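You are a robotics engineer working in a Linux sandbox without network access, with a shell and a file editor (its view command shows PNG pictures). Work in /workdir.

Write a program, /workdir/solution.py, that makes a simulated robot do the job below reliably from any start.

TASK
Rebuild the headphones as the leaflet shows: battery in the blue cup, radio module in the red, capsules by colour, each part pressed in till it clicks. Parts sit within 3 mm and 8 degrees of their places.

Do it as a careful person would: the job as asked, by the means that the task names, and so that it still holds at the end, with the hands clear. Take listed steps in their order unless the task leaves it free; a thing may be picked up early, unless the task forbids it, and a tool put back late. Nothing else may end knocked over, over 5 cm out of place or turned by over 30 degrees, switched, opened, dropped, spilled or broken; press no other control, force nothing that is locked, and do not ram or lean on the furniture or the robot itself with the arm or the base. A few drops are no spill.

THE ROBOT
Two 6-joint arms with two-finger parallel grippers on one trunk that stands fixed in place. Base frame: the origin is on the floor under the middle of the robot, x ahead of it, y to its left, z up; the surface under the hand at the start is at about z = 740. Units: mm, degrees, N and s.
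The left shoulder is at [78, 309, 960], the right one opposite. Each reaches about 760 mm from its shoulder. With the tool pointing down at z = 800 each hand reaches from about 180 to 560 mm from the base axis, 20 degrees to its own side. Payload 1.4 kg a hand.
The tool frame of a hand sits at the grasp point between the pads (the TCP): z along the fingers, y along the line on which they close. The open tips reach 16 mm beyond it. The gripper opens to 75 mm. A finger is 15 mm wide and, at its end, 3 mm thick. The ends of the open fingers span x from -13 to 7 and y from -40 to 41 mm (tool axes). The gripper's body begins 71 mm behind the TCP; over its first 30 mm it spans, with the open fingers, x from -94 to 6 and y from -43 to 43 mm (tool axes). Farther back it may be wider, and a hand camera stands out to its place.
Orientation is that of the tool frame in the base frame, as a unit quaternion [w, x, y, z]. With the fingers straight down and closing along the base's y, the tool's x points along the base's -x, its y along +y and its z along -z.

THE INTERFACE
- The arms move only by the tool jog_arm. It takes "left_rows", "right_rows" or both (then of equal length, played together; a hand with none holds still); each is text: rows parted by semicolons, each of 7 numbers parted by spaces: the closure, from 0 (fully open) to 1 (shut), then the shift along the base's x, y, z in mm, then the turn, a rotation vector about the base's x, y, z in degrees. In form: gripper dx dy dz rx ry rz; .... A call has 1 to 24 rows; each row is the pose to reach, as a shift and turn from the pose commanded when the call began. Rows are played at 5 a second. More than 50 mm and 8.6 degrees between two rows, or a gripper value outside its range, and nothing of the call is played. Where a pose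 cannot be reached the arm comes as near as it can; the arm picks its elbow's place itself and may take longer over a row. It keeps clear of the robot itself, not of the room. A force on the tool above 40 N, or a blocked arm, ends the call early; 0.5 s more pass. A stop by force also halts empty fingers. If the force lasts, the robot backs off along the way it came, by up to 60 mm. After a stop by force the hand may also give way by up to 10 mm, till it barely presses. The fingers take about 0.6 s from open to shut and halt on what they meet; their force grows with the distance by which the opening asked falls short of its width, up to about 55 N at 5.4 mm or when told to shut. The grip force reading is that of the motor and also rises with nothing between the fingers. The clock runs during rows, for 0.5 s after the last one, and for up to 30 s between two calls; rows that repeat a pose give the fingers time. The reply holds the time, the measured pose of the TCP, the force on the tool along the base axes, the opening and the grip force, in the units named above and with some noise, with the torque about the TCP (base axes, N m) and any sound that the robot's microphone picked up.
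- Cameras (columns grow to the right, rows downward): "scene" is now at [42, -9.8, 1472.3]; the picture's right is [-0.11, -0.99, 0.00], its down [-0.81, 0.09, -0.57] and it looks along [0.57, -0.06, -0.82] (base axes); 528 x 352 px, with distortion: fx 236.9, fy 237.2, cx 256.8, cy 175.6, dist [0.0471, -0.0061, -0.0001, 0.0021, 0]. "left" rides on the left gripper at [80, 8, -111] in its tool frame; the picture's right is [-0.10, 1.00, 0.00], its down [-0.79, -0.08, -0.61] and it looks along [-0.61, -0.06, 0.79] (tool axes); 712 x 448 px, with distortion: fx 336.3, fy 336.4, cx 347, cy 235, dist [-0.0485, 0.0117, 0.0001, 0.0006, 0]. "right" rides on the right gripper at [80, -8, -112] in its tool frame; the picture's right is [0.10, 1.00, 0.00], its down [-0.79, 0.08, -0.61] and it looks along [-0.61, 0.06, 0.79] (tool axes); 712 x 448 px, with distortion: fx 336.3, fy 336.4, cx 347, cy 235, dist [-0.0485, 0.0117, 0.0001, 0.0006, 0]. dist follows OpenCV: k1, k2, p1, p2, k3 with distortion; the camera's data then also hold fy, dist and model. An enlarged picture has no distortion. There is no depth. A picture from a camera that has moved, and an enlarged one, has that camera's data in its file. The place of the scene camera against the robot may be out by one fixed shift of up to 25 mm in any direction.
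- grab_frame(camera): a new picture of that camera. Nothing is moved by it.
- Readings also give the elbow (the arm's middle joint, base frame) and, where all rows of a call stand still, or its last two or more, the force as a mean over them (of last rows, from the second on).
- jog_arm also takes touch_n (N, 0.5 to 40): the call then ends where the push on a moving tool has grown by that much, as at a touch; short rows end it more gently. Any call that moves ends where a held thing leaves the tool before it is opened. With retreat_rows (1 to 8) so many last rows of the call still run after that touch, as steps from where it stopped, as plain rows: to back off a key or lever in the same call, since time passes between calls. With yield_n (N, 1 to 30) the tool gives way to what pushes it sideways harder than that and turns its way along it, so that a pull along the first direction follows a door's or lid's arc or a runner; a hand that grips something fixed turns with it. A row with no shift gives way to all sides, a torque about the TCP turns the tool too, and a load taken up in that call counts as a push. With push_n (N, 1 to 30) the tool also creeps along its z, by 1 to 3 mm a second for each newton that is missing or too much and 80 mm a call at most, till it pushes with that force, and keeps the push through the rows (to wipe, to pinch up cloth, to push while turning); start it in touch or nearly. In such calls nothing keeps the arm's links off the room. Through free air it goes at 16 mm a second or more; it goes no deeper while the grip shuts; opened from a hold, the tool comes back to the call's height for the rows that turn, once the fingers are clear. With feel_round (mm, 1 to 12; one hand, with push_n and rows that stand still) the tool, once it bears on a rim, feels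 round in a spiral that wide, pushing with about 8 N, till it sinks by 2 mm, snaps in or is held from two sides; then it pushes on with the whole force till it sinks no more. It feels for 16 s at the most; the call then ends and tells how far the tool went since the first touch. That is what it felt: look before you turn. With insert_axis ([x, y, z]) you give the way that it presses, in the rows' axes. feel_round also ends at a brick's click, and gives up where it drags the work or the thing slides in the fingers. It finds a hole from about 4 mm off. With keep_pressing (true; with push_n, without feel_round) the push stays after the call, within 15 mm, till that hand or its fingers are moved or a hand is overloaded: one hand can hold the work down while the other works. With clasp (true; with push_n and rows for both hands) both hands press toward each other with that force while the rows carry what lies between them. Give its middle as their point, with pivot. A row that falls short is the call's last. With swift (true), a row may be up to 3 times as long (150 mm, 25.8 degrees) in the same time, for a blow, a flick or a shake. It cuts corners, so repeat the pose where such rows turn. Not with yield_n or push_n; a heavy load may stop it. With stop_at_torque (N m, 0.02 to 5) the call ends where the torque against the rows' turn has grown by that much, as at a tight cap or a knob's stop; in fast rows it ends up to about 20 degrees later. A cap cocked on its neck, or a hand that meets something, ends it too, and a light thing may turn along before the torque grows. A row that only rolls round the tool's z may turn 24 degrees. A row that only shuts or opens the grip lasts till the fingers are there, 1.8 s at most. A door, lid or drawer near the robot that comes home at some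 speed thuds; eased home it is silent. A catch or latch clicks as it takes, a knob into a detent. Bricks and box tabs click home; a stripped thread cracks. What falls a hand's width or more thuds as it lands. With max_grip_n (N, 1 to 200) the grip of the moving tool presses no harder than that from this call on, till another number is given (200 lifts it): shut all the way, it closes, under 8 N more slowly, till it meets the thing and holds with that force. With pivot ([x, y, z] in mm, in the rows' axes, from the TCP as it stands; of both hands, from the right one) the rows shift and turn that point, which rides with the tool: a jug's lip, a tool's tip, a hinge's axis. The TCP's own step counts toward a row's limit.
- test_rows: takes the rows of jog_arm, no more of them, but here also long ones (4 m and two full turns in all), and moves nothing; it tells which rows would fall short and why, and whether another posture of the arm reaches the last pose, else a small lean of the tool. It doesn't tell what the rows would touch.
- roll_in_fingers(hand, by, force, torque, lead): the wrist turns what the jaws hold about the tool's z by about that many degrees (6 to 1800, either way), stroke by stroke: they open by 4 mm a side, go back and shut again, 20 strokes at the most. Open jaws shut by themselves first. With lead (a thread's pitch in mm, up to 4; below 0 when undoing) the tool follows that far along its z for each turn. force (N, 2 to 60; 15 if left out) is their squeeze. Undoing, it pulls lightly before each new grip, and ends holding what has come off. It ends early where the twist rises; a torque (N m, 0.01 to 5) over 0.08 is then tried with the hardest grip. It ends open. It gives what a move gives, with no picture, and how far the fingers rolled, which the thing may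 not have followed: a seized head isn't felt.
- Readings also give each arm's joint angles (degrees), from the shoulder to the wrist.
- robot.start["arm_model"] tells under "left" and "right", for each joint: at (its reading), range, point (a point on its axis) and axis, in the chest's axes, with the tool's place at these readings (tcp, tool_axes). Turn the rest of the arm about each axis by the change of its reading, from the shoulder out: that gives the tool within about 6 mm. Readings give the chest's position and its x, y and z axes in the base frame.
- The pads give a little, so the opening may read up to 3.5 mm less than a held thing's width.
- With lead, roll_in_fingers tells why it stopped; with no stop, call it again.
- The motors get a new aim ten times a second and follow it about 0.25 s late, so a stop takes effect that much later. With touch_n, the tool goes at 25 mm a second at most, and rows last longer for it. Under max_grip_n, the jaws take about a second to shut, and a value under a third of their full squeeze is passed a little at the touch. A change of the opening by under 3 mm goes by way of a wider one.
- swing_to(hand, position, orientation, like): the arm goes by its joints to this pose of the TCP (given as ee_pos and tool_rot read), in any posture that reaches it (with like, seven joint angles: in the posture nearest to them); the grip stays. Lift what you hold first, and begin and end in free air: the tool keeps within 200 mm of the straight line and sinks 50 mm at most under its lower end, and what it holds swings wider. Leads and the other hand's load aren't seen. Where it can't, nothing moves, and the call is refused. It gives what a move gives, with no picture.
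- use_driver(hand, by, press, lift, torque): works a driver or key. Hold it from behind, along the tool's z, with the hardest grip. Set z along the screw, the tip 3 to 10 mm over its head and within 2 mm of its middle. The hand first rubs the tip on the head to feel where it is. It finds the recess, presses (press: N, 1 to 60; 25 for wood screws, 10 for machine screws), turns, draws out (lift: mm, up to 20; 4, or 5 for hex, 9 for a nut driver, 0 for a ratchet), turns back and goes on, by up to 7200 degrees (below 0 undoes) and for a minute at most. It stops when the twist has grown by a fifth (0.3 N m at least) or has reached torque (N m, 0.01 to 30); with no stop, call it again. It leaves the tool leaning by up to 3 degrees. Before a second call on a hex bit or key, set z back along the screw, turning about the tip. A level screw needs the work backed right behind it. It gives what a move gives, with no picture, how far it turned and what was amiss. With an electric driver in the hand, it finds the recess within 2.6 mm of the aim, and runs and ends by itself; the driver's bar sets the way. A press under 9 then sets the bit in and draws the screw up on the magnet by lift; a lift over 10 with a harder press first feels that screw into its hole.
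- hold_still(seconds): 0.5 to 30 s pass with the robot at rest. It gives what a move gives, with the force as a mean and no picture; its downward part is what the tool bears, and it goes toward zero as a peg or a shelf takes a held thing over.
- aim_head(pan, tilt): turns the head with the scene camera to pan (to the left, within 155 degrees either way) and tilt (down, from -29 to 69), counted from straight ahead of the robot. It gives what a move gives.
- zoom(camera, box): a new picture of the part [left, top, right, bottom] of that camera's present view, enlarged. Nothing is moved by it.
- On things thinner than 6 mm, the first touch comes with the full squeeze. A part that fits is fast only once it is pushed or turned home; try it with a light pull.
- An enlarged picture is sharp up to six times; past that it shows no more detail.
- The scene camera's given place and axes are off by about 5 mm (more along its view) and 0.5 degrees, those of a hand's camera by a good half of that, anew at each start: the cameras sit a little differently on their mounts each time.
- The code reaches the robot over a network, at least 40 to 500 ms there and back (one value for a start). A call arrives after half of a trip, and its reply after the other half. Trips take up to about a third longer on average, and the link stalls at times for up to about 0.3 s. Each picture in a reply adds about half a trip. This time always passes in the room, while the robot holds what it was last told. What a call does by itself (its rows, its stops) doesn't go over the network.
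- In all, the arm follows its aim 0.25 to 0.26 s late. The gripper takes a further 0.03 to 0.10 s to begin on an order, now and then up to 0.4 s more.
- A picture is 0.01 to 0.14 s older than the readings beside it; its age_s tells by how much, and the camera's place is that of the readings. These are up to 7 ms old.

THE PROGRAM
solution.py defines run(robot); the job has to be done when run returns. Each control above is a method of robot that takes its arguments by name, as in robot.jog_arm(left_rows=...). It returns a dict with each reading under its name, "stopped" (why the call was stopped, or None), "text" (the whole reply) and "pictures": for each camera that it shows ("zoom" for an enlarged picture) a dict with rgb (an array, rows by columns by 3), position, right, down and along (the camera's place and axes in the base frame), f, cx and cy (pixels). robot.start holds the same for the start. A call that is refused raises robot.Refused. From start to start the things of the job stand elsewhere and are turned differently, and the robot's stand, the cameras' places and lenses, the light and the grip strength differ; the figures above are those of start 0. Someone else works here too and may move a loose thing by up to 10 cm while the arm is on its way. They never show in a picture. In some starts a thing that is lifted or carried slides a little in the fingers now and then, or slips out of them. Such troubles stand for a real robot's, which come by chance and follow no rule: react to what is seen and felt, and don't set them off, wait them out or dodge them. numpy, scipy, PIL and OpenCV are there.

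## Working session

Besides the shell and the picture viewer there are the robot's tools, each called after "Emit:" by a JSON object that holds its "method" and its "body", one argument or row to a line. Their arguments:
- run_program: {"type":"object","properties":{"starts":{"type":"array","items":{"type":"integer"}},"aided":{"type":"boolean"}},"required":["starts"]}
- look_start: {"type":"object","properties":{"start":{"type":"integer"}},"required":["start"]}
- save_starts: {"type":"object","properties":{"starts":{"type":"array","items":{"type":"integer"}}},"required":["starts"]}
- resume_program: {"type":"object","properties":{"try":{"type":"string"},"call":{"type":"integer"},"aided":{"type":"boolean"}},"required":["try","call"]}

Start 0 reads:
clock: 0.0
left_ee_pos: [280.6, 435.3, 1003.7]
left_tool_rot: [-0.001, 0.0, 1.0, 0.007]
left_wrist_force: [0.4, -0.6, -0.6]
left_ft_torque: [-0.01, 0.01, 0.02]
left_opening: 74.9
left_grip_force: 0.1
left_joint angles: [-26.7, 5.3, 0.0, 93.6, 80.7, 90.8, -26.7]
left_elbow: [101.8, 320.3, 1224.8]
right_ee_pos: [356.8, -232.9, 957.9]
right_tool_rot: [0.0, 0.0, 1.0, 0.003]
right_wrist_force: [0.3, 0.0, -0.4]
right_ft_torque: [0.01, 0.03, -0.02]
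right_opening: 75.0
right_grip_force: 0.0
right_joint angles: [11.0, 16.6, 0.0, 90.5, 72.8, 89.7, 11.0]
right_elbow: [157.8, -282.0, 1211.0]
chest position: [0.0, 0.0, 959.8]
chest axes: [[1.0, 0.0, 0.0], [0.0, 1.0, 0.0], [0.0, 0.0, 1.0]]
head pan, tilt: [-6.3, 54.9]
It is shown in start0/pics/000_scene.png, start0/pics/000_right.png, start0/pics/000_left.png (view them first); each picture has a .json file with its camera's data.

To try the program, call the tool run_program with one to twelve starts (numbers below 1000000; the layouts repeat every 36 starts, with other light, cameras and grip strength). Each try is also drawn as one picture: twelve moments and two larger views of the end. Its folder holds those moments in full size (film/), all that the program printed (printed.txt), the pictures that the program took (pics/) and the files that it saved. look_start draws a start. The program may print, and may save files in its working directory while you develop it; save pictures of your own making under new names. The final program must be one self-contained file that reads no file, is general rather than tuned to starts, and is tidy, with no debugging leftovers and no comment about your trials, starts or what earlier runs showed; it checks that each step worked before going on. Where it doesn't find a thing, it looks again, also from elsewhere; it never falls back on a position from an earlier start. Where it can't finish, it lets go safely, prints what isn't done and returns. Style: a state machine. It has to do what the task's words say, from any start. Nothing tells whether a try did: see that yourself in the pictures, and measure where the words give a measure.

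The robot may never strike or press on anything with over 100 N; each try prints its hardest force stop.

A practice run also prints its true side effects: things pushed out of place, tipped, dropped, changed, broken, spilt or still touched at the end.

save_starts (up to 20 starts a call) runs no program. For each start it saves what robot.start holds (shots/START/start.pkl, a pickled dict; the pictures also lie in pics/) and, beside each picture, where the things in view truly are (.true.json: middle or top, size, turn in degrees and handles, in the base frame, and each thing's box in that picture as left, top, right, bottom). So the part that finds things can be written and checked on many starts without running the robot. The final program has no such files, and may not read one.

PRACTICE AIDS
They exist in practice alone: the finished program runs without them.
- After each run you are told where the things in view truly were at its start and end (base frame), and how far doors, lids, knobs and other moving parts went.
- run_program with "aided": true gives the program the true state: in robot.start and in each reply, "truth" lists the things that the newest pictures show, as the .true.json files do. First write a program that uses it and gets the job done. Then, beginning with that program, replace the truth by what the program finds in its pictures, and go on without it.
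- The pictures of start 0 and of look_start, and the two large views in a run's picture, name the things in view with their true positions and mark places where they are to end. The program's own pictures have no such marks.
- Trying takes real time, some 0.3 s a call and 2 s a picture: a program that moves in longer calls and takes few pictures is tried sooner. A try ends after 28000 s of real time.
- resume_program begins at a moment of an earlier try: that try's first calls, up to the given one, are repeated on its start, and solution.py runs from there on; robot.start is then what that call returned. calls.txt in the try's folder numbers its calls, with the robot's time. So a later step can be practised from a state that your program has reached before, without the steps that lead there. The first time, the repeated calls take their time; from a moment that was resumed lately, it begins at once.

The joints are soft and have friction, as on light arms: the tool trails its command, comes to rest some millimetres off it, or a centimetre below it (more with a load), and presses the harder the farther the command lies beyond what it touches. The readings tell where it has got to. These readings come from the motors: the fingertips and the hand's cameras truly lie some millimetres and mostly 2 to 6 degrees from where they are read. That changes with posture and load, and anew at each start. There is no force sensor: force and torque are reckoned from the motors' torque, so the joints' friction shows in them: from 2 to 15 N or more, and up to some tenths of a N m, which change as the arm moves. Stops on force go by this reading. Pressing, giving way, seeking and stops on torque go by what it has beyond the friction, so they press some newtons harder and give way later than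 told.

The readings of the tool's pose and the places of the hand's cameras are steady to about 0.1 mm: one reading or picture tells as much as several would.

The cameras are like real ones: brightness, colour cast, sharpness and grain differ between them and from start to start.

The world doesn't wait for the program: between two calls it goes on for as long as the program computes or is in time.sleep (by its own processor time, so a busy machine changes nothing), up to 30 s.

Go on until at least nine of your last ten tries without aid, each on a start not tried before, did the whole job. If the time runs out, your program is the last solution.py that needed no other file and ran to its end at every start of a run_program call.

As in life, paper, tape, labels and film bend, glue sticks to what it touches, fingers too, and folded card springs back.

```bash
cd /workdir; ls -laR . | head -60; nproc; free -g; python3 -c "import cv2, numpy, scipy; print(cv2.__version__, numpy.__version__, scipy.__version__)"; cat start0/pics/*.json
```

```text
.:
total 16
drwxr-xr-x  4 agent agent 4096 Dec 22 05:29 .
drwxr-xr-x 22 root  root  4096 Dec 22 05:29 ..
drwxr-xr-x  2 agent agent 4096 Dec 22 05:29 pics
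drwxr-xr-x  3 agent agent 4096 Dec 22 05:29 start0

./pics:
total 8
drwxr-xr-x 2 agent agent 4096 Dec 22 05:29 .
drwxr-xr-x 4 agent agent 4096 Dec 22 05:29 ..

./start0:
total 12
drwxr-xr-x 3 agent agent 4096 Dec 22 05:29 .
drwxr-xr-x 4 agent agent 4096 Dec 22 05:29 ..
drwxr-xr-x 2 agent agent 4096 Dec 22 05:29 pics

./start0/pics:
total 1052
drwxr-xr-x 2 agent agent   4096 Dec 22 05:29 .
drwxr-xr-x 3 agent agent   4096 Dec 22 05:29 ..
-rw-r--r-- 1 agent agent    275 Jan  1  1970 000_left.json
-rw-r--r-- 1 agent agent 385632 Jan  1  1970 000_left.png
-rw-r--r-- 1 agent agent    274 Jan  1  1970 000_right.json
-rw-r--r-- 1 agent agent 391435 Jan  1  1970 000_right.png
-rw-r--r-- 1 agent agent    274 Jan  1  1970 000_scene.json
-rw-r--r-- 1 agent agent 272125 Jan  1  1970 000_scene.png
2
               total        used        free      shared  buff/cache   available
Mem:               3           0           3           0           0           3
Swap:              0           0           0
4.12.0 2.3.5 1.16.1
{"position": [202.4, 442.0, 1115.5], "right": [0.0959, 0.9953, 0.0149], "down": [0.7888, -0.0851, 0.6087], "along": [0.6071, -0.0466, -0.7933], "f": 336.3, "cx": 347.0, "cy": 235.0, "fy": 336.4, "dist": [-0.0485, 0.0117, 0.0001, 0.0006, 0], "model": "radial", "age_s": 0.094}{"position": [277.4, -241.1, 1070.3], "right": [-0.099, 0.9951, 0.0066], "down": [0.7878, 0.0743, 0.6114], "along": [0.6078, 0.0657, -0.7914], "f": 336.3, "cx": 347.0, "cy": 235.0, "fy": 336.4, "dist": [-0.0485, 0.0117, 0.0001, 0.0006, 0], "model": "radial", "age_s": 0.091}{"position": [42.0, -9.8, 1472.3], "right": [-0.1102, -0.9939, 0.0], "down": [-0.8136, 0.0902, -0.5744], "along": [0.5709, -0.0633, -0.8186], "f": 236.9, "cx": 256.8, "cy": 175.6, "fy": 237.2, "dist": [0.0471, -0.0061, -0.0001,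 0.0021, 0], "model": "radial", "age_s": 0.078}
```

View /workdir/start0/pics/000_scene.png

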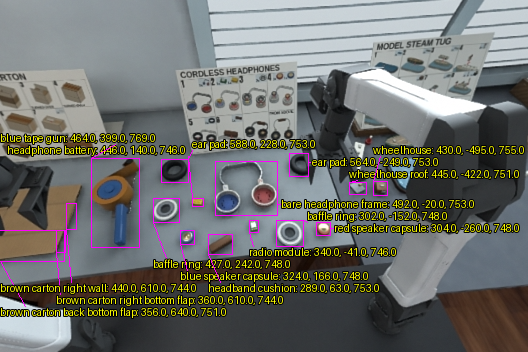

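View /workdir/start0/pics/000_right.png

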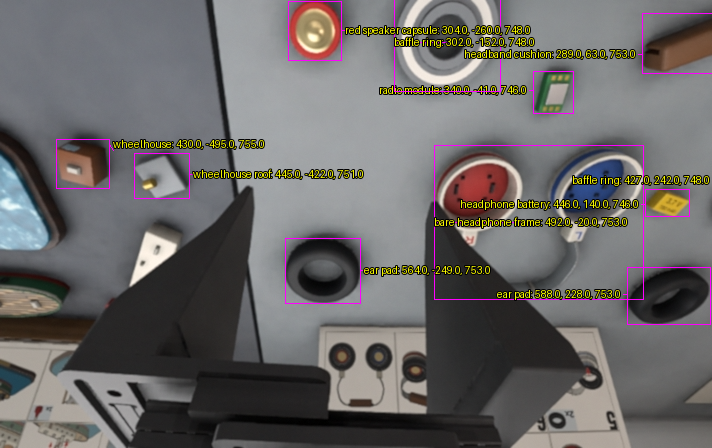

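View /workdir/start0/pics/000_left.png

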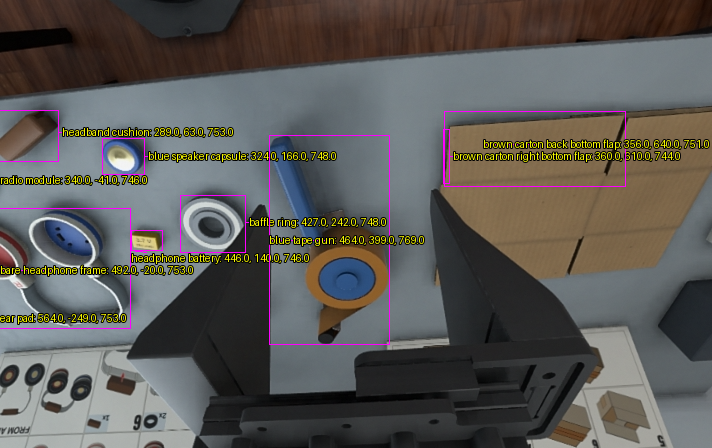

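```bash
cd /workdir; cat > solution.py <<'EOF'
import pickle, numpy as np
from PIL import Image
def run(robot):
    print({k:(v if k not in('pictures',) else list(v)) for k,v in robot.start.items()})
    for i,b in enumerate([[170,60,320,160],[175,65,250,115],[240,65,315,115],[180,105,255,155],[240,105,315,155],[205,155,295,215],[140,150,340,270]]):
        r=robot.zoom(camera="scene",box=b)
        p=r["pictures"]["zoom"]
        print({k:(v if k!='rgb' else v.shape) for k,v in p.items()})
        print(r["text"])
        Image.fromarray(p["rgb"]).save(f"z{i}.png")
    print([k for k in dir(robot) if not k.startswith('_')])
EOF
```

```text
(no output)
```

Emit:
{"method": "run_program", "body": {
  "starts": [0],
  "aided": true
}}

```text
start 0: the program ran to its end; ended at 2 s after 7 calls; force stops 0; side effects: none; picture: runs/001_start0/film.png
truly, at the start (base frame, mm): bare headphone frame middle [492.0, -20.0, 753.0], turned -84.0 degrees; headphone battery middle [446.0, 140.0, 746.0], turned 76.0 degrees; radio module middle [340.0, -41.0, 746.0], turned 5.0 degrees; baffle ring middle [427.0, 242.0, 748.0], turned 85.0 degrees; blue speaker capsule middle [324.0, 166.0, 748.0], turned 100.0 degrees; ear pad middle [588.0, 228.0, 753.0], turned -101.0 degrees; baffle ring middle [302.0, -152.0, 748.0], turned 174.0 degrees; red speaker capsule middle [304.0, -260.0, 748.0], turned -129.0 degrees; ear pad middle [564.0, -249.0, 753.0], turned -158.0 degrees; headband cushion middle [289.0, 63.0, 753.0], turned 115.0 degrees; wheelhouse roof middle [445.0, -422.0, 751.0], turned -70.0 degrees; blue tape gun middle [464.0, 399.0, 769.0], turned 10.0 degrees; brown carton right bottom flap middle [360.0, 610.0, 744.0], turned to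 -0.0 degrees (shut 90.0, open 0.0); brown carton back bottom flap middle [356.0, 640.0, 751.0], turned to 0.0 degrees (shut 90.0, open 0.0); wheelhouse middle [430.0, -495.0, 755.0], turned -105.0 degrees; brown carton right wall middle [440.0, 610.0, 744.0], turned to 2.0 degrees (shut 90.0, open 0.0)
truly, at the end (base frame, mm): bare headphone frame middle [492.0, -20.0, 753.0], turned -84.0 degrees; headphone battery middle [446.0, 140.0, 746.0], turned 76.0 degrees; radio module middle [340.0, -41.0, 746.0], turned 5.0 degrees; baffle ring middle [427.0, 242.0, 748.0], turned 85.0 degrees; blue speaker capsule middle [324.0, 166.0, 748.0], turned 100.0 degrees; ear pad middle [588.0, 228.0, 753.0], turned -101.0 degrees; baffle ring middle [302.0, -152.0, 748.0], turned 174.0 degrees; red speaker capsule middle [304.0, -260.0, 748.0], turned -129.0 degrees; ear pad middle [564.0, -249.0, 753.0], turned -158.0 degrees; headband cushion middle [289.0, 63.0, 753.0], turned 115.0 degrees; wheelhouse roof middle [445.0, -422.0, 751.0], turned -70.0 degrees; blue tape gun middle [464.0, 399.0, 769.0], turned 10.0 degrees; brown carton right bottom flap middle [360.0, 610.0, 744.0], turned to -0.0 degrees (shut 90.0, open 0.0); brown carton back bottom flap middle [356.0, 640.0, 751.0], turned to 0.0 degrees (shut 90.0, open 0.0); wheelhouse middle [430.0, -495.0, 755.0], turned -105.0 degrees; brown carton right wall middle [440.0, 610.0, 744.0], turned to 2.0 degrees (shut 90.0, open 0.0)
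truly, parts that move: brown carton right bottom flap turns from 90 (shut) to 0 (open) degrees: -0 at the start, -0 to -0 on the way, -0 at the end; brown carton back bottom flap turns from 90 (shut) to 0 (open) degrees: 0 at the start, 0 to 0 on the way, 0 at the end; brown carton right wall turns from 90 (shut) to 0 (open) degrees: 2 at the start, 2 to 2 on the way, 2 at the end
 129.0]], 'axis': [[0.0, 0.0, 1.0], [-0.1909, 0.9816, 0.0], [0.0, 0.0, 0.0], [-0.1909, 0.9816, 0.0], [-0.1909, 0.9816, 0.0], [-0.9816, -0.1909, -0.001], [-0.0001, 0.0057, -1.0]], 'slides': [False, False, False, False, False, False, False], 'tcp': [356.8, -232.8, -2.0], 'tool_axes': [[-1.0, -0.0003, 0.0001], [-0.0003, 1.0, 0.0057], [-0.0001, 0.0057, -1.0]]}}}
{'position': array([  42. ,   -9.8, 1472.3]), 'right': array([-0.1102, -0.9939,  0.    ]), 'down': array([-0.8136,  0.0902, -0.5744]), 'along': array([ 0.5709, -0.0633, -0.8186]), 'f': 837.6, 'cx': 305.5, 'cy': 406.4, 'age_s': 0.067, 'rgb': (354, 528, 3)}
3.54 times; it has an f, cx and cy of its own
{'position': array([  42. ,   -9.8, 1472.3]), 'right': array([-0.1102, -0.9939,  0.    ]), 'down': array([-0.8136,  0.0902, -0.5744]), 'along': array([ 0.5709, -0.0633, -0.8186]), 'f': 1678.7, 'cx': 576.0, 'cy': 777.5, 'age_s': 0.073, 'rgb': (354, 528, 3)}
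7.09 times; it has an f, cx and cy of its own
{'position': array([  42. ,   -9.8, 1472.3]), 'right': array([-0.1102, -0.9939,  0.    ]), 'down': array([-0.8136,  0.0902, -0.5744]), 'along': array([ 0.5709, -0.0633, -0.8186]), 'f': 1678.7, 'cx': 118.6, 'cy': 777.5, 'age_s': 0.065, 'rgb': (354, 528, 3)}
7.09 times; it has an f, cx and cy of its own
{'position': array([  42. ,   -9.8, 1472.3]), 'right': array([-0.1102, -0.9939,  0.    ]), 'down': array([-0.8136,  0.0902, -0.5744]), 'along': array([ 0.5709, -0.0633, -0.8186]), 'f': 1673.3, 'cx': 540.7, 'cy': 497.3, 'age_s': 0.068, 'rgb': (354, 528, 3)}
7.06 times; it has an f, cx and cy of its own
{'position': array([  42. ,   -9.8, 1472.3]), 'right': array([-0.1102, -0.9939,  0.    ]), 'down': array([-0.8136,  0.0902, -0.5744]), 'along': array([ 0.5709, -0.0633, -0.8186]), 'f': 1673.3, 'cx': 118.8, 'cy': 497.3, 'age_s': 0.066, 'rgb': (354, 528, 3)}
7.06 times; it has an f, cx and cy of its own
{'position': array([  42. ,   -9.8, 1472.3]), 'right': array([-0.1102, -0.9939,  0.    ]), 'down': array([-0.8136,  0.0902, -0.5744]), 'along': array([ 0.5709, -0.0633, -0.8186]), 'f': 1392.2, 'cx': 304.1, 'cy': 121.9, 'age_s': 0.092, 'rgb': (354, 528, 3)}
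5.88 times; it has an f, cx and cy of its own
{'position': array([  42. ,   -9.8, 1472.3]), 'right': array([-0.1102, -0.9939,  0.    ]), 'down': array([-0.8136,  0.0902, -0.5744]), 'along': array([ 0.5709, -0.0633, -0.8186]), 'f': 630.7, 'cx': 308.3, 'cy': 86.3, 'age_s': 0.074, 'rgb': (354, 528, 3)}
2.66 times; it has an f, cx and cy of its own
['Refused', 'start']
```

Emit:
{"method": "save_starts", "body": {
  "starts": [0,1,2,3,4,5,6,7,8,9,10,11,12,13,14,15,16,17,18,19]
}}

```text
shots/0: start.pkl, pics/000_scene.true.json, pics/000_right.true.json, pics/000_left.true.json
shots/1: start.pkl, pics/000_scene.true.json, pics/000_right.true.json, pics/000_left.true.json
shots/2: start.pkl, pics/000_scene.true.json, pics/000_right.true.json, pics/000_left.true.json
shots/3: start.pkl, pics/000_scene.true.json, pics/000_right.true.json, pics/000_left.true.json
shots/4: start.pkl, pics/000_scene.true.json, pics/000_right.true.json, pics/000_left.true.json
shots/5: start.pkl, pics/000_scene.true.json, pics/000_right.true.json, pics/000_left.true.json
shots/6: start.pkl, pics/000_scene.true.json, pics/000_right.true.json, pics/000_left.true.json
shots/7: start.pkl, pics/000_scene.true.json, pics/000_right.true.json, pics/000_left.true.json
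shots/8: start.pkl, pics/000_scene.true.json, pics/000_right.true.json, pics/000_left.true.json
shots/9: start.pkl, pics/000_scene.true.json, pics/000_right.true.json, pics/000_left.true.json
shots/10: start.pkl, pics/000_scene.true.json, pics/000_right.true.json, pics/000_left.true.json
shots/11: start.pkl, pics/000_scene.true.json, pics/000_right.true.json, pics/000_left.true.json
shots/12: start.pkl, pics/000_scene.true.json, pics/000_right.true.json, pics/000_left.true.json
shots/13: start.pkl, pics/000_scene.true.json, pics/000_right.true.json, pics/000_left.true.json
shots/14: start.pkl, pics/000_scene.true.json, pics/000_right.true.json, pics/000_left.true.json
shots/15: start.pkl, pics/000_scene.true.json, pics/000_right.true.json, pics/000_left.true.json
shots/16: start.pkl, pics/000_scene.true.json, pics/000_right.true.json, pics/000_left.true.json
shots/17: start.pkl, pics/000_scene.true.json, pics/000_right.true.json, pics/000_left.true.json
shots/18: start.pkl, pics/000_scene.true.json, pics/000_right.true.json, pics/000_left.true.json
shots/19: start.pkl, pics/000_scene.true.json, pics/000_right.true.json, pics/000_left.true.json
```

```bash
cd /workdir; ls -R runs/001_start0 shots/0; cat runs/001_start0/printed.txt | head -c 9000; echo; cat shots/0/pics/000_scene.true.json; cat runs/001_start0/calls.txt
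```

```text
runs/001_start0:
calls.txt
film
film.png
pics
printed.txt
solution.py
z0.png
z1.png
z2.png
z3.png
z4.png
z5.png
z6.png

runs/001_start0/film:
00_0s.png
01_0s.png
02_0s.png
03_0s.png
04_0s.png
05_0s.png
06_2s.png
07_2s.png
08_2s.png
09_2s.png
10_2s.png
11_2s.png

runs/001_start0/pics:
000_left.json
000_left.png
000_right.json
000_right.png
000_scene.json
000_scene.png
001_zoom.json
001_zoom.png
002_zoom.json
002_zoom.png
003_zoom.json
003_zoom.png
004_zoom.json
004_zoom.png
005_zoom.json
005_zoom.png
006_zoom.json
006_zoom.png
007_zoom.json
007_zoom.png

shots/0:
pics
start.pkl

shots/0/pics:
000_left.json
000_left.png
000_left.true.json
000_right.json
000_right.png
000_right.true.json
000_scene.json
000_scene.png
000_scene.true.json
{'stopped': None, 'text': 'clock: 0.0\nleft_ee_pos: [280.6, 435.3, 1003.7]\nleft_tool_rot: [-0.001, 0.0, 1.0, 0.007]\nleft_wrist_force: [0.4, -0.6, -0.6]\nleft_ft_torque: [-0.01, 0.01, 0.02]\nleft_opening: 74.9\nleft_grip_force: 0.1\nleft_joint angles: [-26.7, 5.3, 0.0, 93.6, 80.7, 90.8, -26.7]\nleft_elbow: [101.8, 320.3, 1224.8]\nright_ee_pos: [356.8, -232.9, 957.9]\nright_tool_rot: [0.0, 0.0, 1.0, 0.003]\nright_wrist_force: [0.3, 0.0, -0.4]\nright_ft_torque: [0.01, 0.03, -0.02]\nright_opening: 75.0\nright_grip_force: 0.0\nright_joint angles: [11.0, 16.6, 0.0, 90.5, 72.8, 89.7, 11.0]\nright_elbow: [157.8, -282.0, 1211.0]\nchest position: [0.0, 0.0, 959.8]\nchest axes: [[1.0, 0.0, 0.0], [0.0, 1.0, 0.0], [0.0, 0.0, 1.0]]\nhead pan, tilt: [-6.3, 54.9]', 'clock': 0.0, 'left_ee_pos': [280.6, 435.3, 1003.7], 'left_tool_rot': [-0.001, 0.0, 1.0, 0.007], 'left_wrist_force': [0.4, -0.6, -0.6], 'left_ft_torque': [-0.01, 0.01, 0.02], 'left_opening': 74.9, 'left_grip_force': 0.1, 'left_joint angles': [-26.7, 5.3, 0.0, 93.6, 80.7, 90.8, -26.7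], 'left_elbow': [101.8, 320.3, 1224.8], 'right_ee_pos': [356.8, -232.9, 957.9], 'right_tool_rot': [0.0, 0.0, 1.0, 0.003], 'right_wrist_force': [0.3, 0.0, -0.4], 'right_ft_torque': [0.01, 0.03, -0.02], 'right_opening': 75.0, 'right_grip_force': 0.0, 'right_joint angles': [11.0, 16.6, 0.0, 90.5, 72.8, 89.7, 11.0], 'right_elbow': [157.8, -282.0, 1211.0], 'chest position': [0.0, 0.0, 959.8], 'chest axes': [[1.0, 0.0, 0.0], [0.0, 1.0, 0.0], [0.0, 0.0, 1.0]], 'head pan, tilt': [-6.3, 54.9], 'truth': [{'name': 'bare headphone frame', 'centre': [492.0, -20.0, 753.0], 'size': [210.0, 196.0, 26.0], 'yaw': -84.0, 'tilt': 0, 'foot_top_z': [740.0, 766.0]}, {'name': 'headphone battery', 'centre': [446.0, 140.0, 746.0], 'size': [34.0, 22.0, 13.0], 'yaw': 76.0, 'tilt': 0, 'foot_top_z': [740.0, 753.0]}, {'name': 'radio module', 'centre': [340.0, -41.0, 746.0], 'size': [34.0, 22.0, 13.0], 'yaw': 5.0, 'tilt': 0, 'foot_top_z': [740.0, 753.0]}, {'name': 'baffle ring', 'centre': [427.0, 242.0, 748.0], 'size': [84.0, 84.0, 16.0], 'yaw': 85.0, 'tilt': 0, 'foot_top_z': [740.0, 756.0]}, {'name': 'blue speaker capsule', 'centre': [324.0, 166.0, 748.0], 'size': [42.0, 42.0, 17.0], 'yaw': 100.0, 'tilt': 0, 'foot_top_z': [740.0, 757.0]}, {'name': 'ear pad', 'centre': [588.0, 228.0, 753.0], 'size': [93.0, 93.0, 26.0], 'yaw': -101.0, 'tilt': 0, 'foot_top_z': [740.0, 766.0]}, {'name': 'baffle ring', 'centre': [302.0, -152.0, 748.0], 'size': [84.0, 84.0, 16.0], 'yaw': 174.0, 'tilt': 0, 'foot_top_z': [740.0, 756.0]}, {'name': 'red speaker capsule', 'centre': [304.0, -260.0, 748.0], 'size': [42.0, 42.0, 17.0], 'yaw': -129.0, 'tilt': 0, 'foot_top_z': [740.0, 757.0]}, {'name': 'ear pad', 'centre': [564.0, -249.0, 753.0], 'size': [93.0, 93.0, 26.0], 'yaw': -158.0, 'tilt': 0, 'foot_top_z': [740.0, 766.0]}, {'name':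 'headband cushion', 'centre': [289.0, 63.0, 753.0], 'size': [72.0, 23.0, 27.0], 'yaw': 115.0, 'tilt': 0, 'foot_top_z': [740.0, 767.0]}, {'name': 'wheelhouse roof', 'centre': [445.0, -422.0, 751.0], 'size': [39.0, 40.0, 23.0], 'yaw': -70.0, 'tilt': 0, 'foot_top_z': [740.0, 763.0]}, {'name': 'blue tape gun', 'centre': [464.0, 399.0, 769.0], 'size': [307.0, 125.0, 58.0], 'yaw': 10.0, 'tilt': 0, 'foot_top_z': [740.0, 798.0], 'handles': [[375.0, 366.0, 769.0]]}, {'name': 'brown carton right bottom flap', 'centre': [360.0, 610.0, 744.0], 'handles': [[333.0, 632.0, 743.0]], 'moves': 'turns', 'axis': [0.0, 1.0, -0.03], 'pivot': [396.0, 610.0, 744.0], 'now': -0.0, 'shut_open': [90.0, 0.0]}, {'name': 'brown carton back bottom flap', 'centre': [356.0, 640.0, 751.0], 'handles': [[329.0, 608.0, 751.0]], 'moves': 'turns', 'axis': [0.0, -1.0, 0.0], 'pivot': [392.0, 640.0, 751.0], 'now': 0.0, 'shut_open': [90.0, 0.0]}, {'name': 'wheelhouse', 'centre': [430.0, -495.0, 755.0], 'size': [32.0, 34.0, 31.0], 'yaw': -105.0, 'tilt': 0, 'foot_top_z': [740.0, 771.0]}, {'name': 'brown carton right wall', 'centre': [440.0, 610.0, 744.0], 'moves': 'turns', 'axis': [-1.0, 0.0, 0.0], 'pivot': [440.0, 680.0, 743.0], 'now': 2.0, 'shut_open': [90.0, 0.0]}], 'pictures': ['scene', 'right', 'left'], 'arm_model': {'left': {'at': [-26.68, 5.33, 0.0, 93.64, 80.71, 90.77, -26.65], 'range': [[-148.0, 173.0], [-88.0, 118.0], [0.0, 0.0], [2.0, 175.0], [-88.0, 88.0], [2.0, 178.0], [-118.0, 118.0]], 'point': [[60.0, 300.0, -40.9], [77.9, 309.0, 0.0], [77.9, 309.0, 0.0], [99.8, 320.0, 262.9], [324.4, 432.8, 283.9], [360.0, 450.8, 210.1], [324.7, 433.6, 174.6]], 'axis': [[0.0, 0.0, -1.0], [-0.449, 0.8935, 0.0], [0.0, 0.0, 0.0], [-0.449, 0.8935, 0.0], [-0.449, 0.8935, 0.0], [0.8935, 0.449, 0.0056], [0.0011, -0.0145, 0.9999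]], 'slides': [False, False, False, False, False, False, False], 'tcp': [280.6, 435.4, 43.7], 'tool_axes': [[-1.0, -0.0005, 0.0011], [-0.0005, 0.9999, 0.0145], [-0.0011, 0.0145, -0.9999]]}, 'right': {'at': [11.01, 16.58, 0.0, 90.53, 72.83, 89.68, 10.99], 'range': [[-148.0, 173.0], [-88.0, 118.0], [0.0, 0.0], [2.0, 175.0], [-88.0, 88.0], [2.0, 178.0], [-118.0, 118.0]], 'point': [[60.0, -300.0, -40.9], [79.6, -296.2, 0.0], [79.6, -296.2, 0.0], [153.6, -281.8, 253.0], [400.8, -233.7, 238.3], [439.6, -226.2, 164.3], [400.8, -233.5, 129.0]], 'axis': [[0.0, 0.0, 1.0], [-0.1909, 0.9816, 0.0], [0.0, 0.0, 0.0], [-0.1909, 0.9816, 0.0], [-0.1909, 0.9816, 0.0], [-0.9816, -0.1909, -0.001], [-0.0001, 0.0057, -1.0]], 'slides': [False, False, False, False, False, False, False], 'tcp': [356.8, -232.8, -2.0], 'tool_axes': [[-1.0, -0.0003, 0.0001], [-0.0003, 1.0, 0.0057], [-0.0001, 0.0057, -1.0]]}}}
{'position': array([  42. ,   -9.8, 1472.3]), 'right': array([-0.1102, -0.9939,  0.    ]), 'down': array([-0.8136,  0.0902, -0.5744]), 'along': array([ 0.5709, -0.0633, -0.8186]), 'f': 837.6, 'cx': 305.5, 'cy': 406.4, 'age_s': 0.067, 'rgb': (354, 528, 3)}
3.54 times; it has an f, cx and cy of its own
{'position': array([  42. ,   -9.8, 1472.3]), 'right': array([-0.1102, -0.9939,  0.    ]), 'down': array([-0.8136,  0.0902, -0.5744]), 'along': array([ 0.5709, -0.0633, -0.8186]), 'f': 1678.7, 'cx': 576.0, 'cy': 777.5, 'age_s': 0.073, 'rgb': (354, 528, 3)}
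7.09 times; it has an f, cx and cy of its own
{'position': array([  42. ,   -9.8, 1472.3]), 'right': array([-0.1102, -0.9939,  0.    ]), 'down': array([-0.8136,  0.0902, -0.5744]), 'along': array([ 0.5709, -0.0633, -0.8186]), 'f': 1678.7, 'cx': 118.6, 'cy': 777.5, 'age_s': 0.065, 'rgb': (354, 528, 3)}
7.09 times; it has an f, cx and cy of its own
{'position': array([  42. ,   -9.8, 1472.3]), 'right': array([-0.1102, -0.9939,  0.    ]), 'down': array([-0.8136,  0.0902, -0.5744]), 'along': array([ 0.5709, -0.0633, -0.8186]), 'f': 1673.3, 'cx': 540.7, 'cy': 497.3, 'age_s': 0.068, 'rgb': (354, 528, 3)}
7.06 times; it has an f, cx and cy of its own
{'position': array([  42. ,   -9.8, 1472.3]), 'right': array([-0.1102, -0.9939,  0.    ]), 'down': array([-0.8136,  0.0902, -0.5744]), 'along': array([ 0.5709, -0.0633, -0.8186]), 'f': 1673.3, 'cx': 118.8, 'cy': 497.3, 'age_s': 0.066, 'rgb': (354, 528, 3)}
7.06 times; it has an f, cx and cy of its own
{'position': array([  42. ,   -9.8, 1472.3]), 'right': array([-0.1102, -0.9939,  0.    ]), 'down': array([-0.8136,  0.0902, -0.5744]), 'along': array([ 0.5709, -0.0633, -0.8186]), 'f': 1392.2, 'cx': 304.1, 'cy': 121.9, 'age_s': 0.092, 'rgb': (354, 528, 3)}
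5.88 times; it has an f, cx and cy of its own
{'position': array([  42. ,   -9.8, 1472.3]), 'right': array([-0.1102, -0.9939,  0.    ]), 'down': array([-0.8136,  0.0902, -0.5744]), 'along': array([ 0.5709, -0.0633, -0.8186]), 'f': 630.7, 'cx': 308.3, 'cy': 86.3, 'age_s': 0.074, 'rgb': (354, 528, 3)}
2.66 times; it has an f, cx and cy of its own
['Refused', 'start']

{"time_s": 0.0, "things": [{"name": "bare headphone frame", "centre": [492.0, -20.0, 753.0], "size": [210.0, 196.0, 26.0], "yaw": -84.0, "tilt": 0, "foot_top_z": [740.0, 766.0], "box": [215, 161, 277, 215]}, {"name": "headphone battery", "centre": [446.0, 140.0, 746.0], "size": [34.0, 22.0, 13.0], "yaw": 76.0, "tilt": 0, "foot_top_z": [740.0, 753.0], "box": [192, 198, 203, 206]}, {"name": "radio module", "centre": [340.0, -41.0, 746.0], "size": [34.0, 22.0, 13.0], "yaw": 5.0, "tilt": 0, "foot_top_z": [740.0, 753.0], "box": [249, 220, 258, 232]}, {"name": "baffle ring", "centre": [427.0, 242.0, 748.0], "size": [84.0, 84.0, 16.0], "yaw": 85.0, "tilt": 0, "foot_top_z": [740.0, 756.0], "box": [153, 198, 179, 222]}, {"name": "blue speaker capsule", "centre": [324.0, 166.0, 748.0], "size": [42.0, 42.0, 17.0], "yaw": 100.0, "tilt": 0, "foot_top_z": [740.0, 757.0], "box": [180, 230, 194, 244]}, {"name": "ear pad", "centre": [588.0, 228.0, 753.0], "size": [93.0, 93.0, 26.0], "yaw": -101.0, "tilt": 0, "foot_top_z": [740.0, 766.0], "box": [161, 159, 188, 182]}, {"name": "baffle ring", "centre": [302.0, -152.0, 748.0], "size": [84.0, 84.0, 16.0], "yaw": 174.0, "tilt": 0, "foot_top_z": [740.0, 756.0], "box": [276, 220, 303, 246]}, {"name": "red speaker capsule", "centre": [304.0, -260.0, 748.0], "size": [42.0, 42.0, 17.0], "yaw": -129.0, "tilt": 0, "foot_top_z": [740.0, 757.0], "box": [316, 222, 330, 235]}, {"name": "ear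 pad", "centre": [564.0, -249.0, 753.0], "size": [93.0, 93.0, 26.0], "yaw": -158.0, "tilt": 0, "foot_top_z": [740.0, 766.0], "box": [289, 153, 308, 176]}, {"name": "headband cushion", "centre": [289.0, 63.0, 753.0], "size": [72.0, 23.0, 27.0], "yaw": 115.0, "tilt": 0, "foot_top_z": [740.0, 767.0], "box": [208, 234, 232, 254]}, {"name": "wheelhouse roof", "centre": [445.0, -422.0, 751.0], "size": [39.0, 40.0, 23.0], "yaw": -70.0, "tilt": 0, "foot_top_z": [740.0, 763.0], "box": [349, 182, 366, 194]}, {"name": "blue tape gun", "centre": [464.0, 399.0, 769.0], "size": [307.0, 125.0, 58.0], "yaw": 10.0, "tilt": 0, "foot_top_z": [740.0, 798.0], "handles": [[375.0, 366.0, 769.0]], "box": [91, 158, 139, 247]}, {"name": "brown carton right bottom flap", "centre": [360.0, 610.0, 744.0], "handles": [[333.0, 632.0, 743.0]], "moves": "turns", "axis": [0.0, 1.0, -0.03], "pivot": [396.0, 610.0, 744.0], "now": -0.0, "shut_open": [90.0, 0.0], "box": [56, 230, 65, 252]}, {"name": "brown carton back bottom flap", "centre": [356.0, 640.0, 751.0], "handles": [[329.0, 608.0, 751.0]], "moves": "turns", "axis": [0.0, -1.0, 0.0], "pivot": [392.0, 640.0, 751.0], "now": 0.0, "shut_open": [90.0, 0.0], "box": [-14, 230, 64, 261]}, {"name": "wheelhouse", "centre": [430.0, -495.0, 755.0], "size": [32.0, 34.0, 31.0], "yaw": -105.0, "tilt": 0, "foot_top_z": [740.0, 771.0], "box": [373, 181, 387, 195]}, {"name": "brown carton right wall", "centre": [440.0, 610.0, 744.0], "moves": "turns", "axis": [-1.0, 0.0, 0.0], "pivot": [440.0, 680.0, 743.0], "now": 2.0, "shut_open": [90.0, 0.0], "box": [66, 203, 76, 229]}]}1 0.1 s zoom
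2 0.3 s zoom
3 0.6 s zoom
4 0.9 s zoom
5 1.2 s zoom
6 1.4 s zoom
7 1.7 s zoom
```

View /workdir/runs/001_start0/film.png

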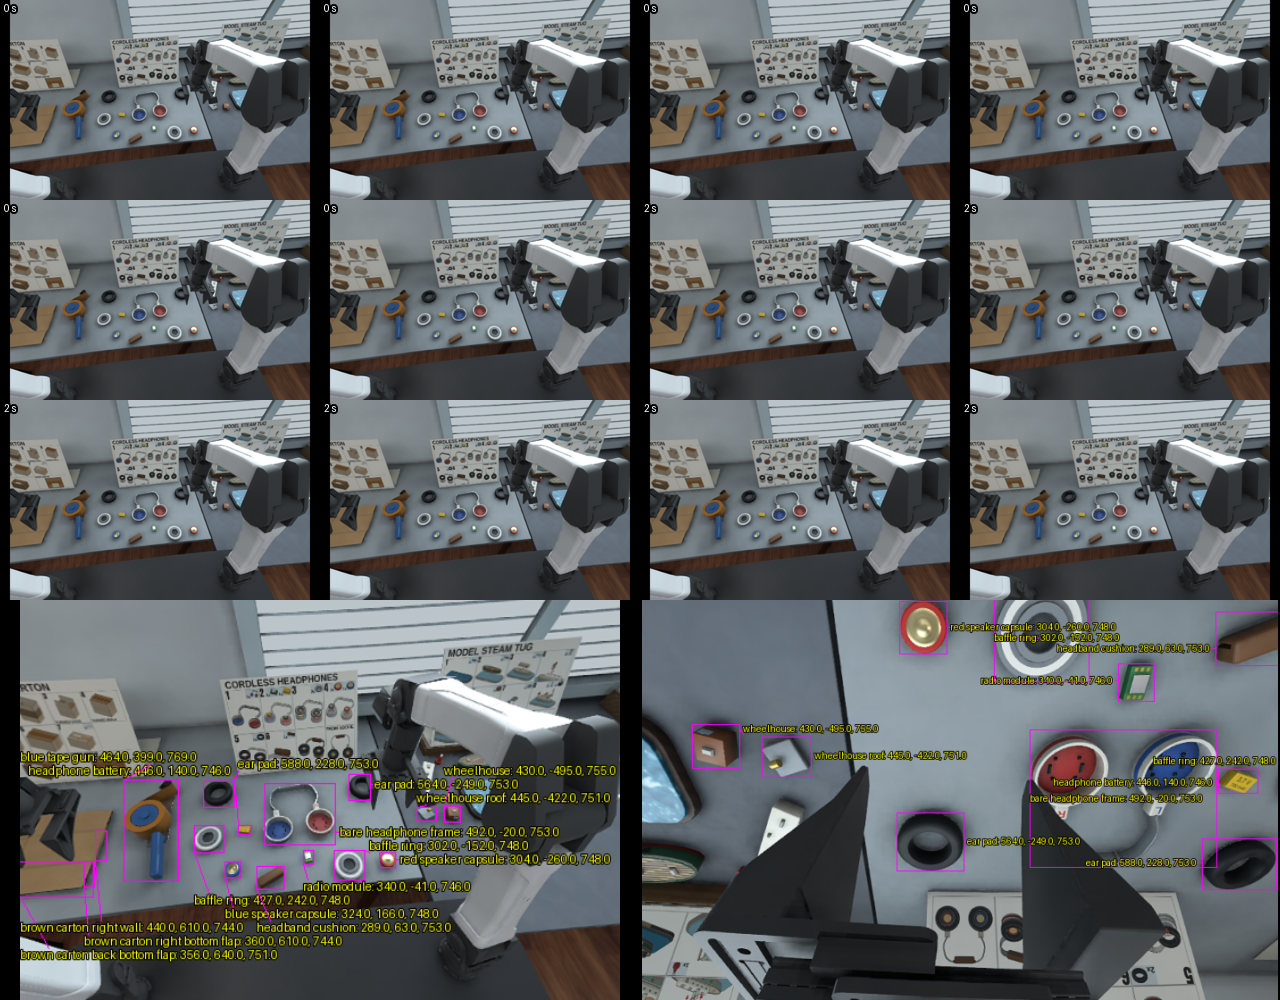

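```bash
cd /workdir/runs/001_start0; python3 -c "
from PIL import Image
ims=[Image.open(f'z{i}.png') for i in range(7)]
W=Image.new('RGB',(528*2*3//2,354*2*3//2))
for k,i in enumerate([1,2,3,4]): W.paste(ims[i].resize((792,531),Image.LANCZOS),((k%2)*792,(k//2)*531))
W.save('/workdir/a.png')
W=Image.new('RGB',(528*2*3//2,354*2*3//2))
for k,i in enumerate([0,5,6]): W.paste(ims[i].resize((792,531),Image.LANCZOS),((k%2)*792,(k//2)*531))
W.save('/workdir/b.png')
"
```

```text
(no output)
```

View /workdir/a.png

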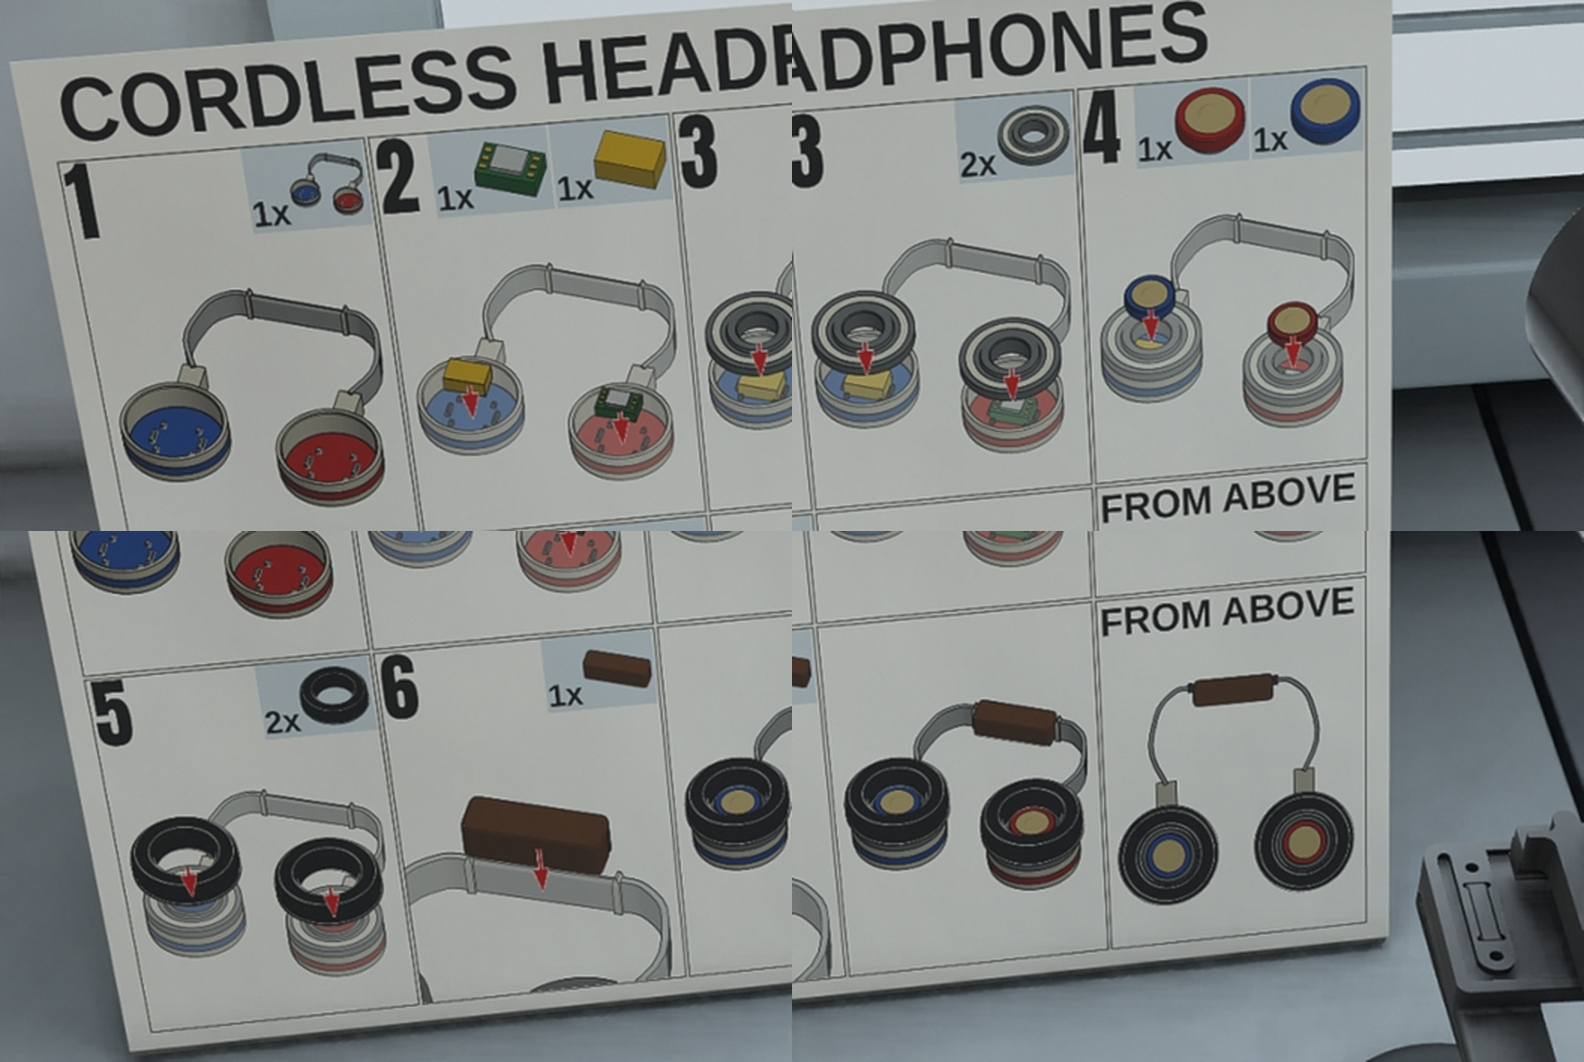

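View /workdir/b.png

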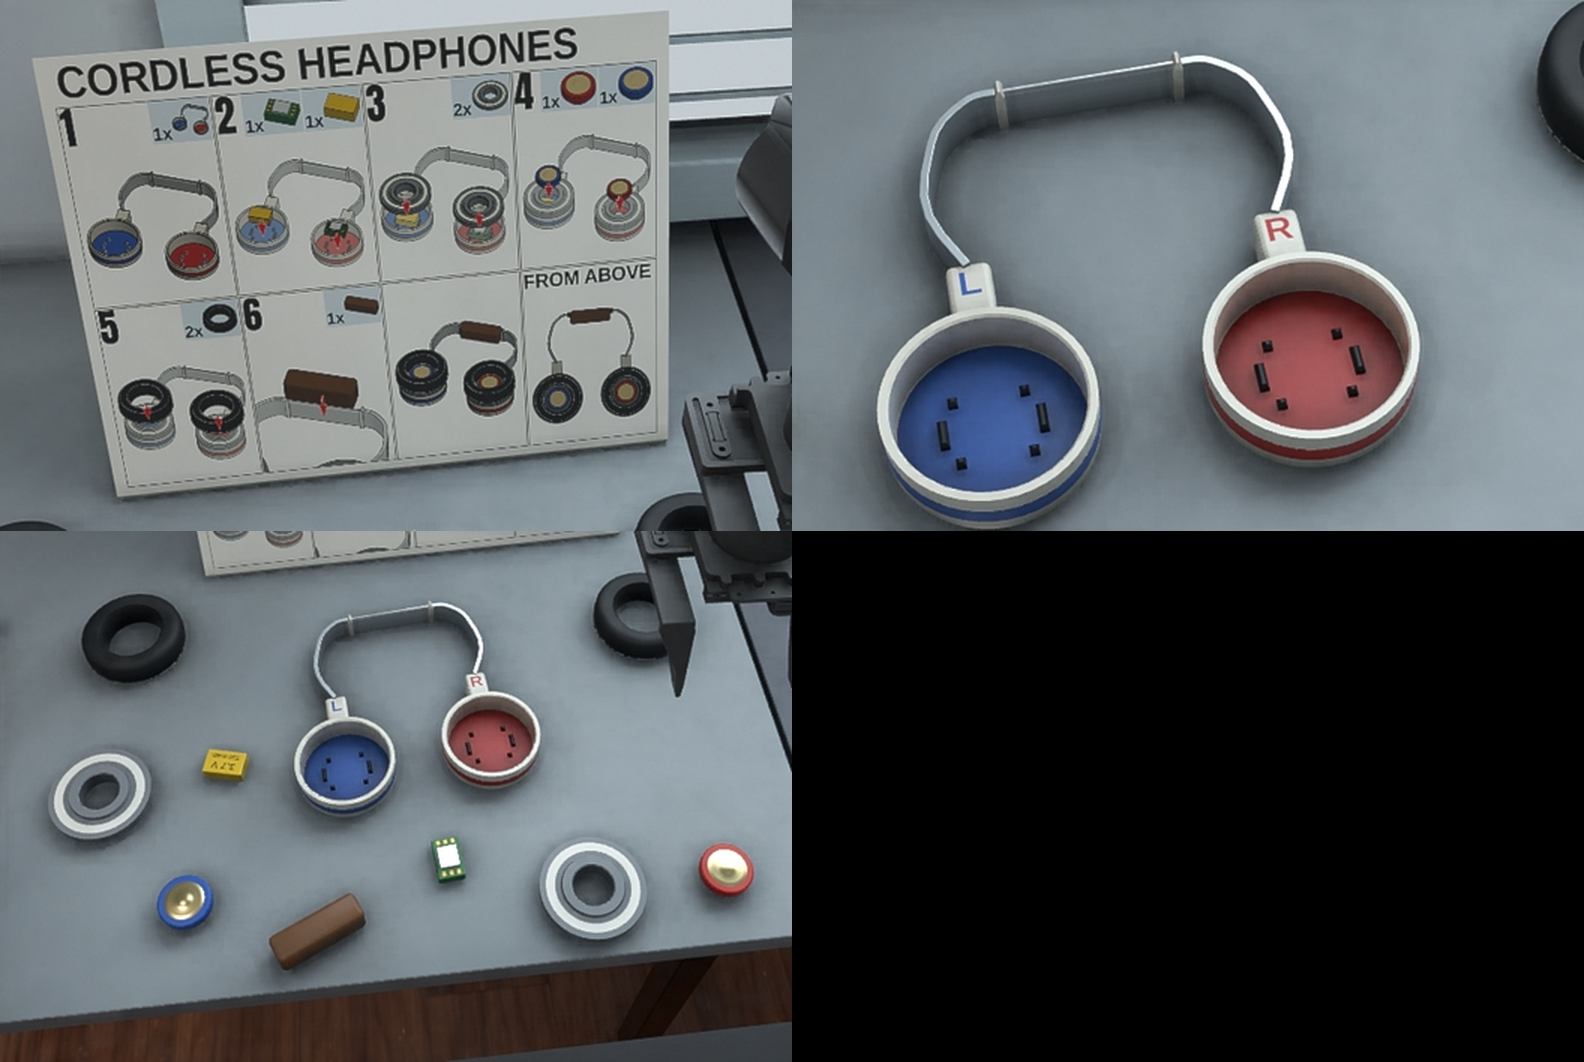

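Emit:
{"method": "save_starts", "body": {
  "starts": [20,21,22,23]
}}

```text
shots/20: start.pkl, pics/000_scene.true.json, pics/000_right.true.json, pics/000_left.true.json
shots/21: start.pkl, pics/000_scene.true.json, pics/000_right.true.json, pics/000_left.true.json
shots/22: start.pkl, pics/000_scene.true.json, pics/000_right.true.json, pics/000_left.true.json
shots/23: start.pkl, pics/000_scene.true.json, pics/000_right.true.json, pics/000_left.true.json
```

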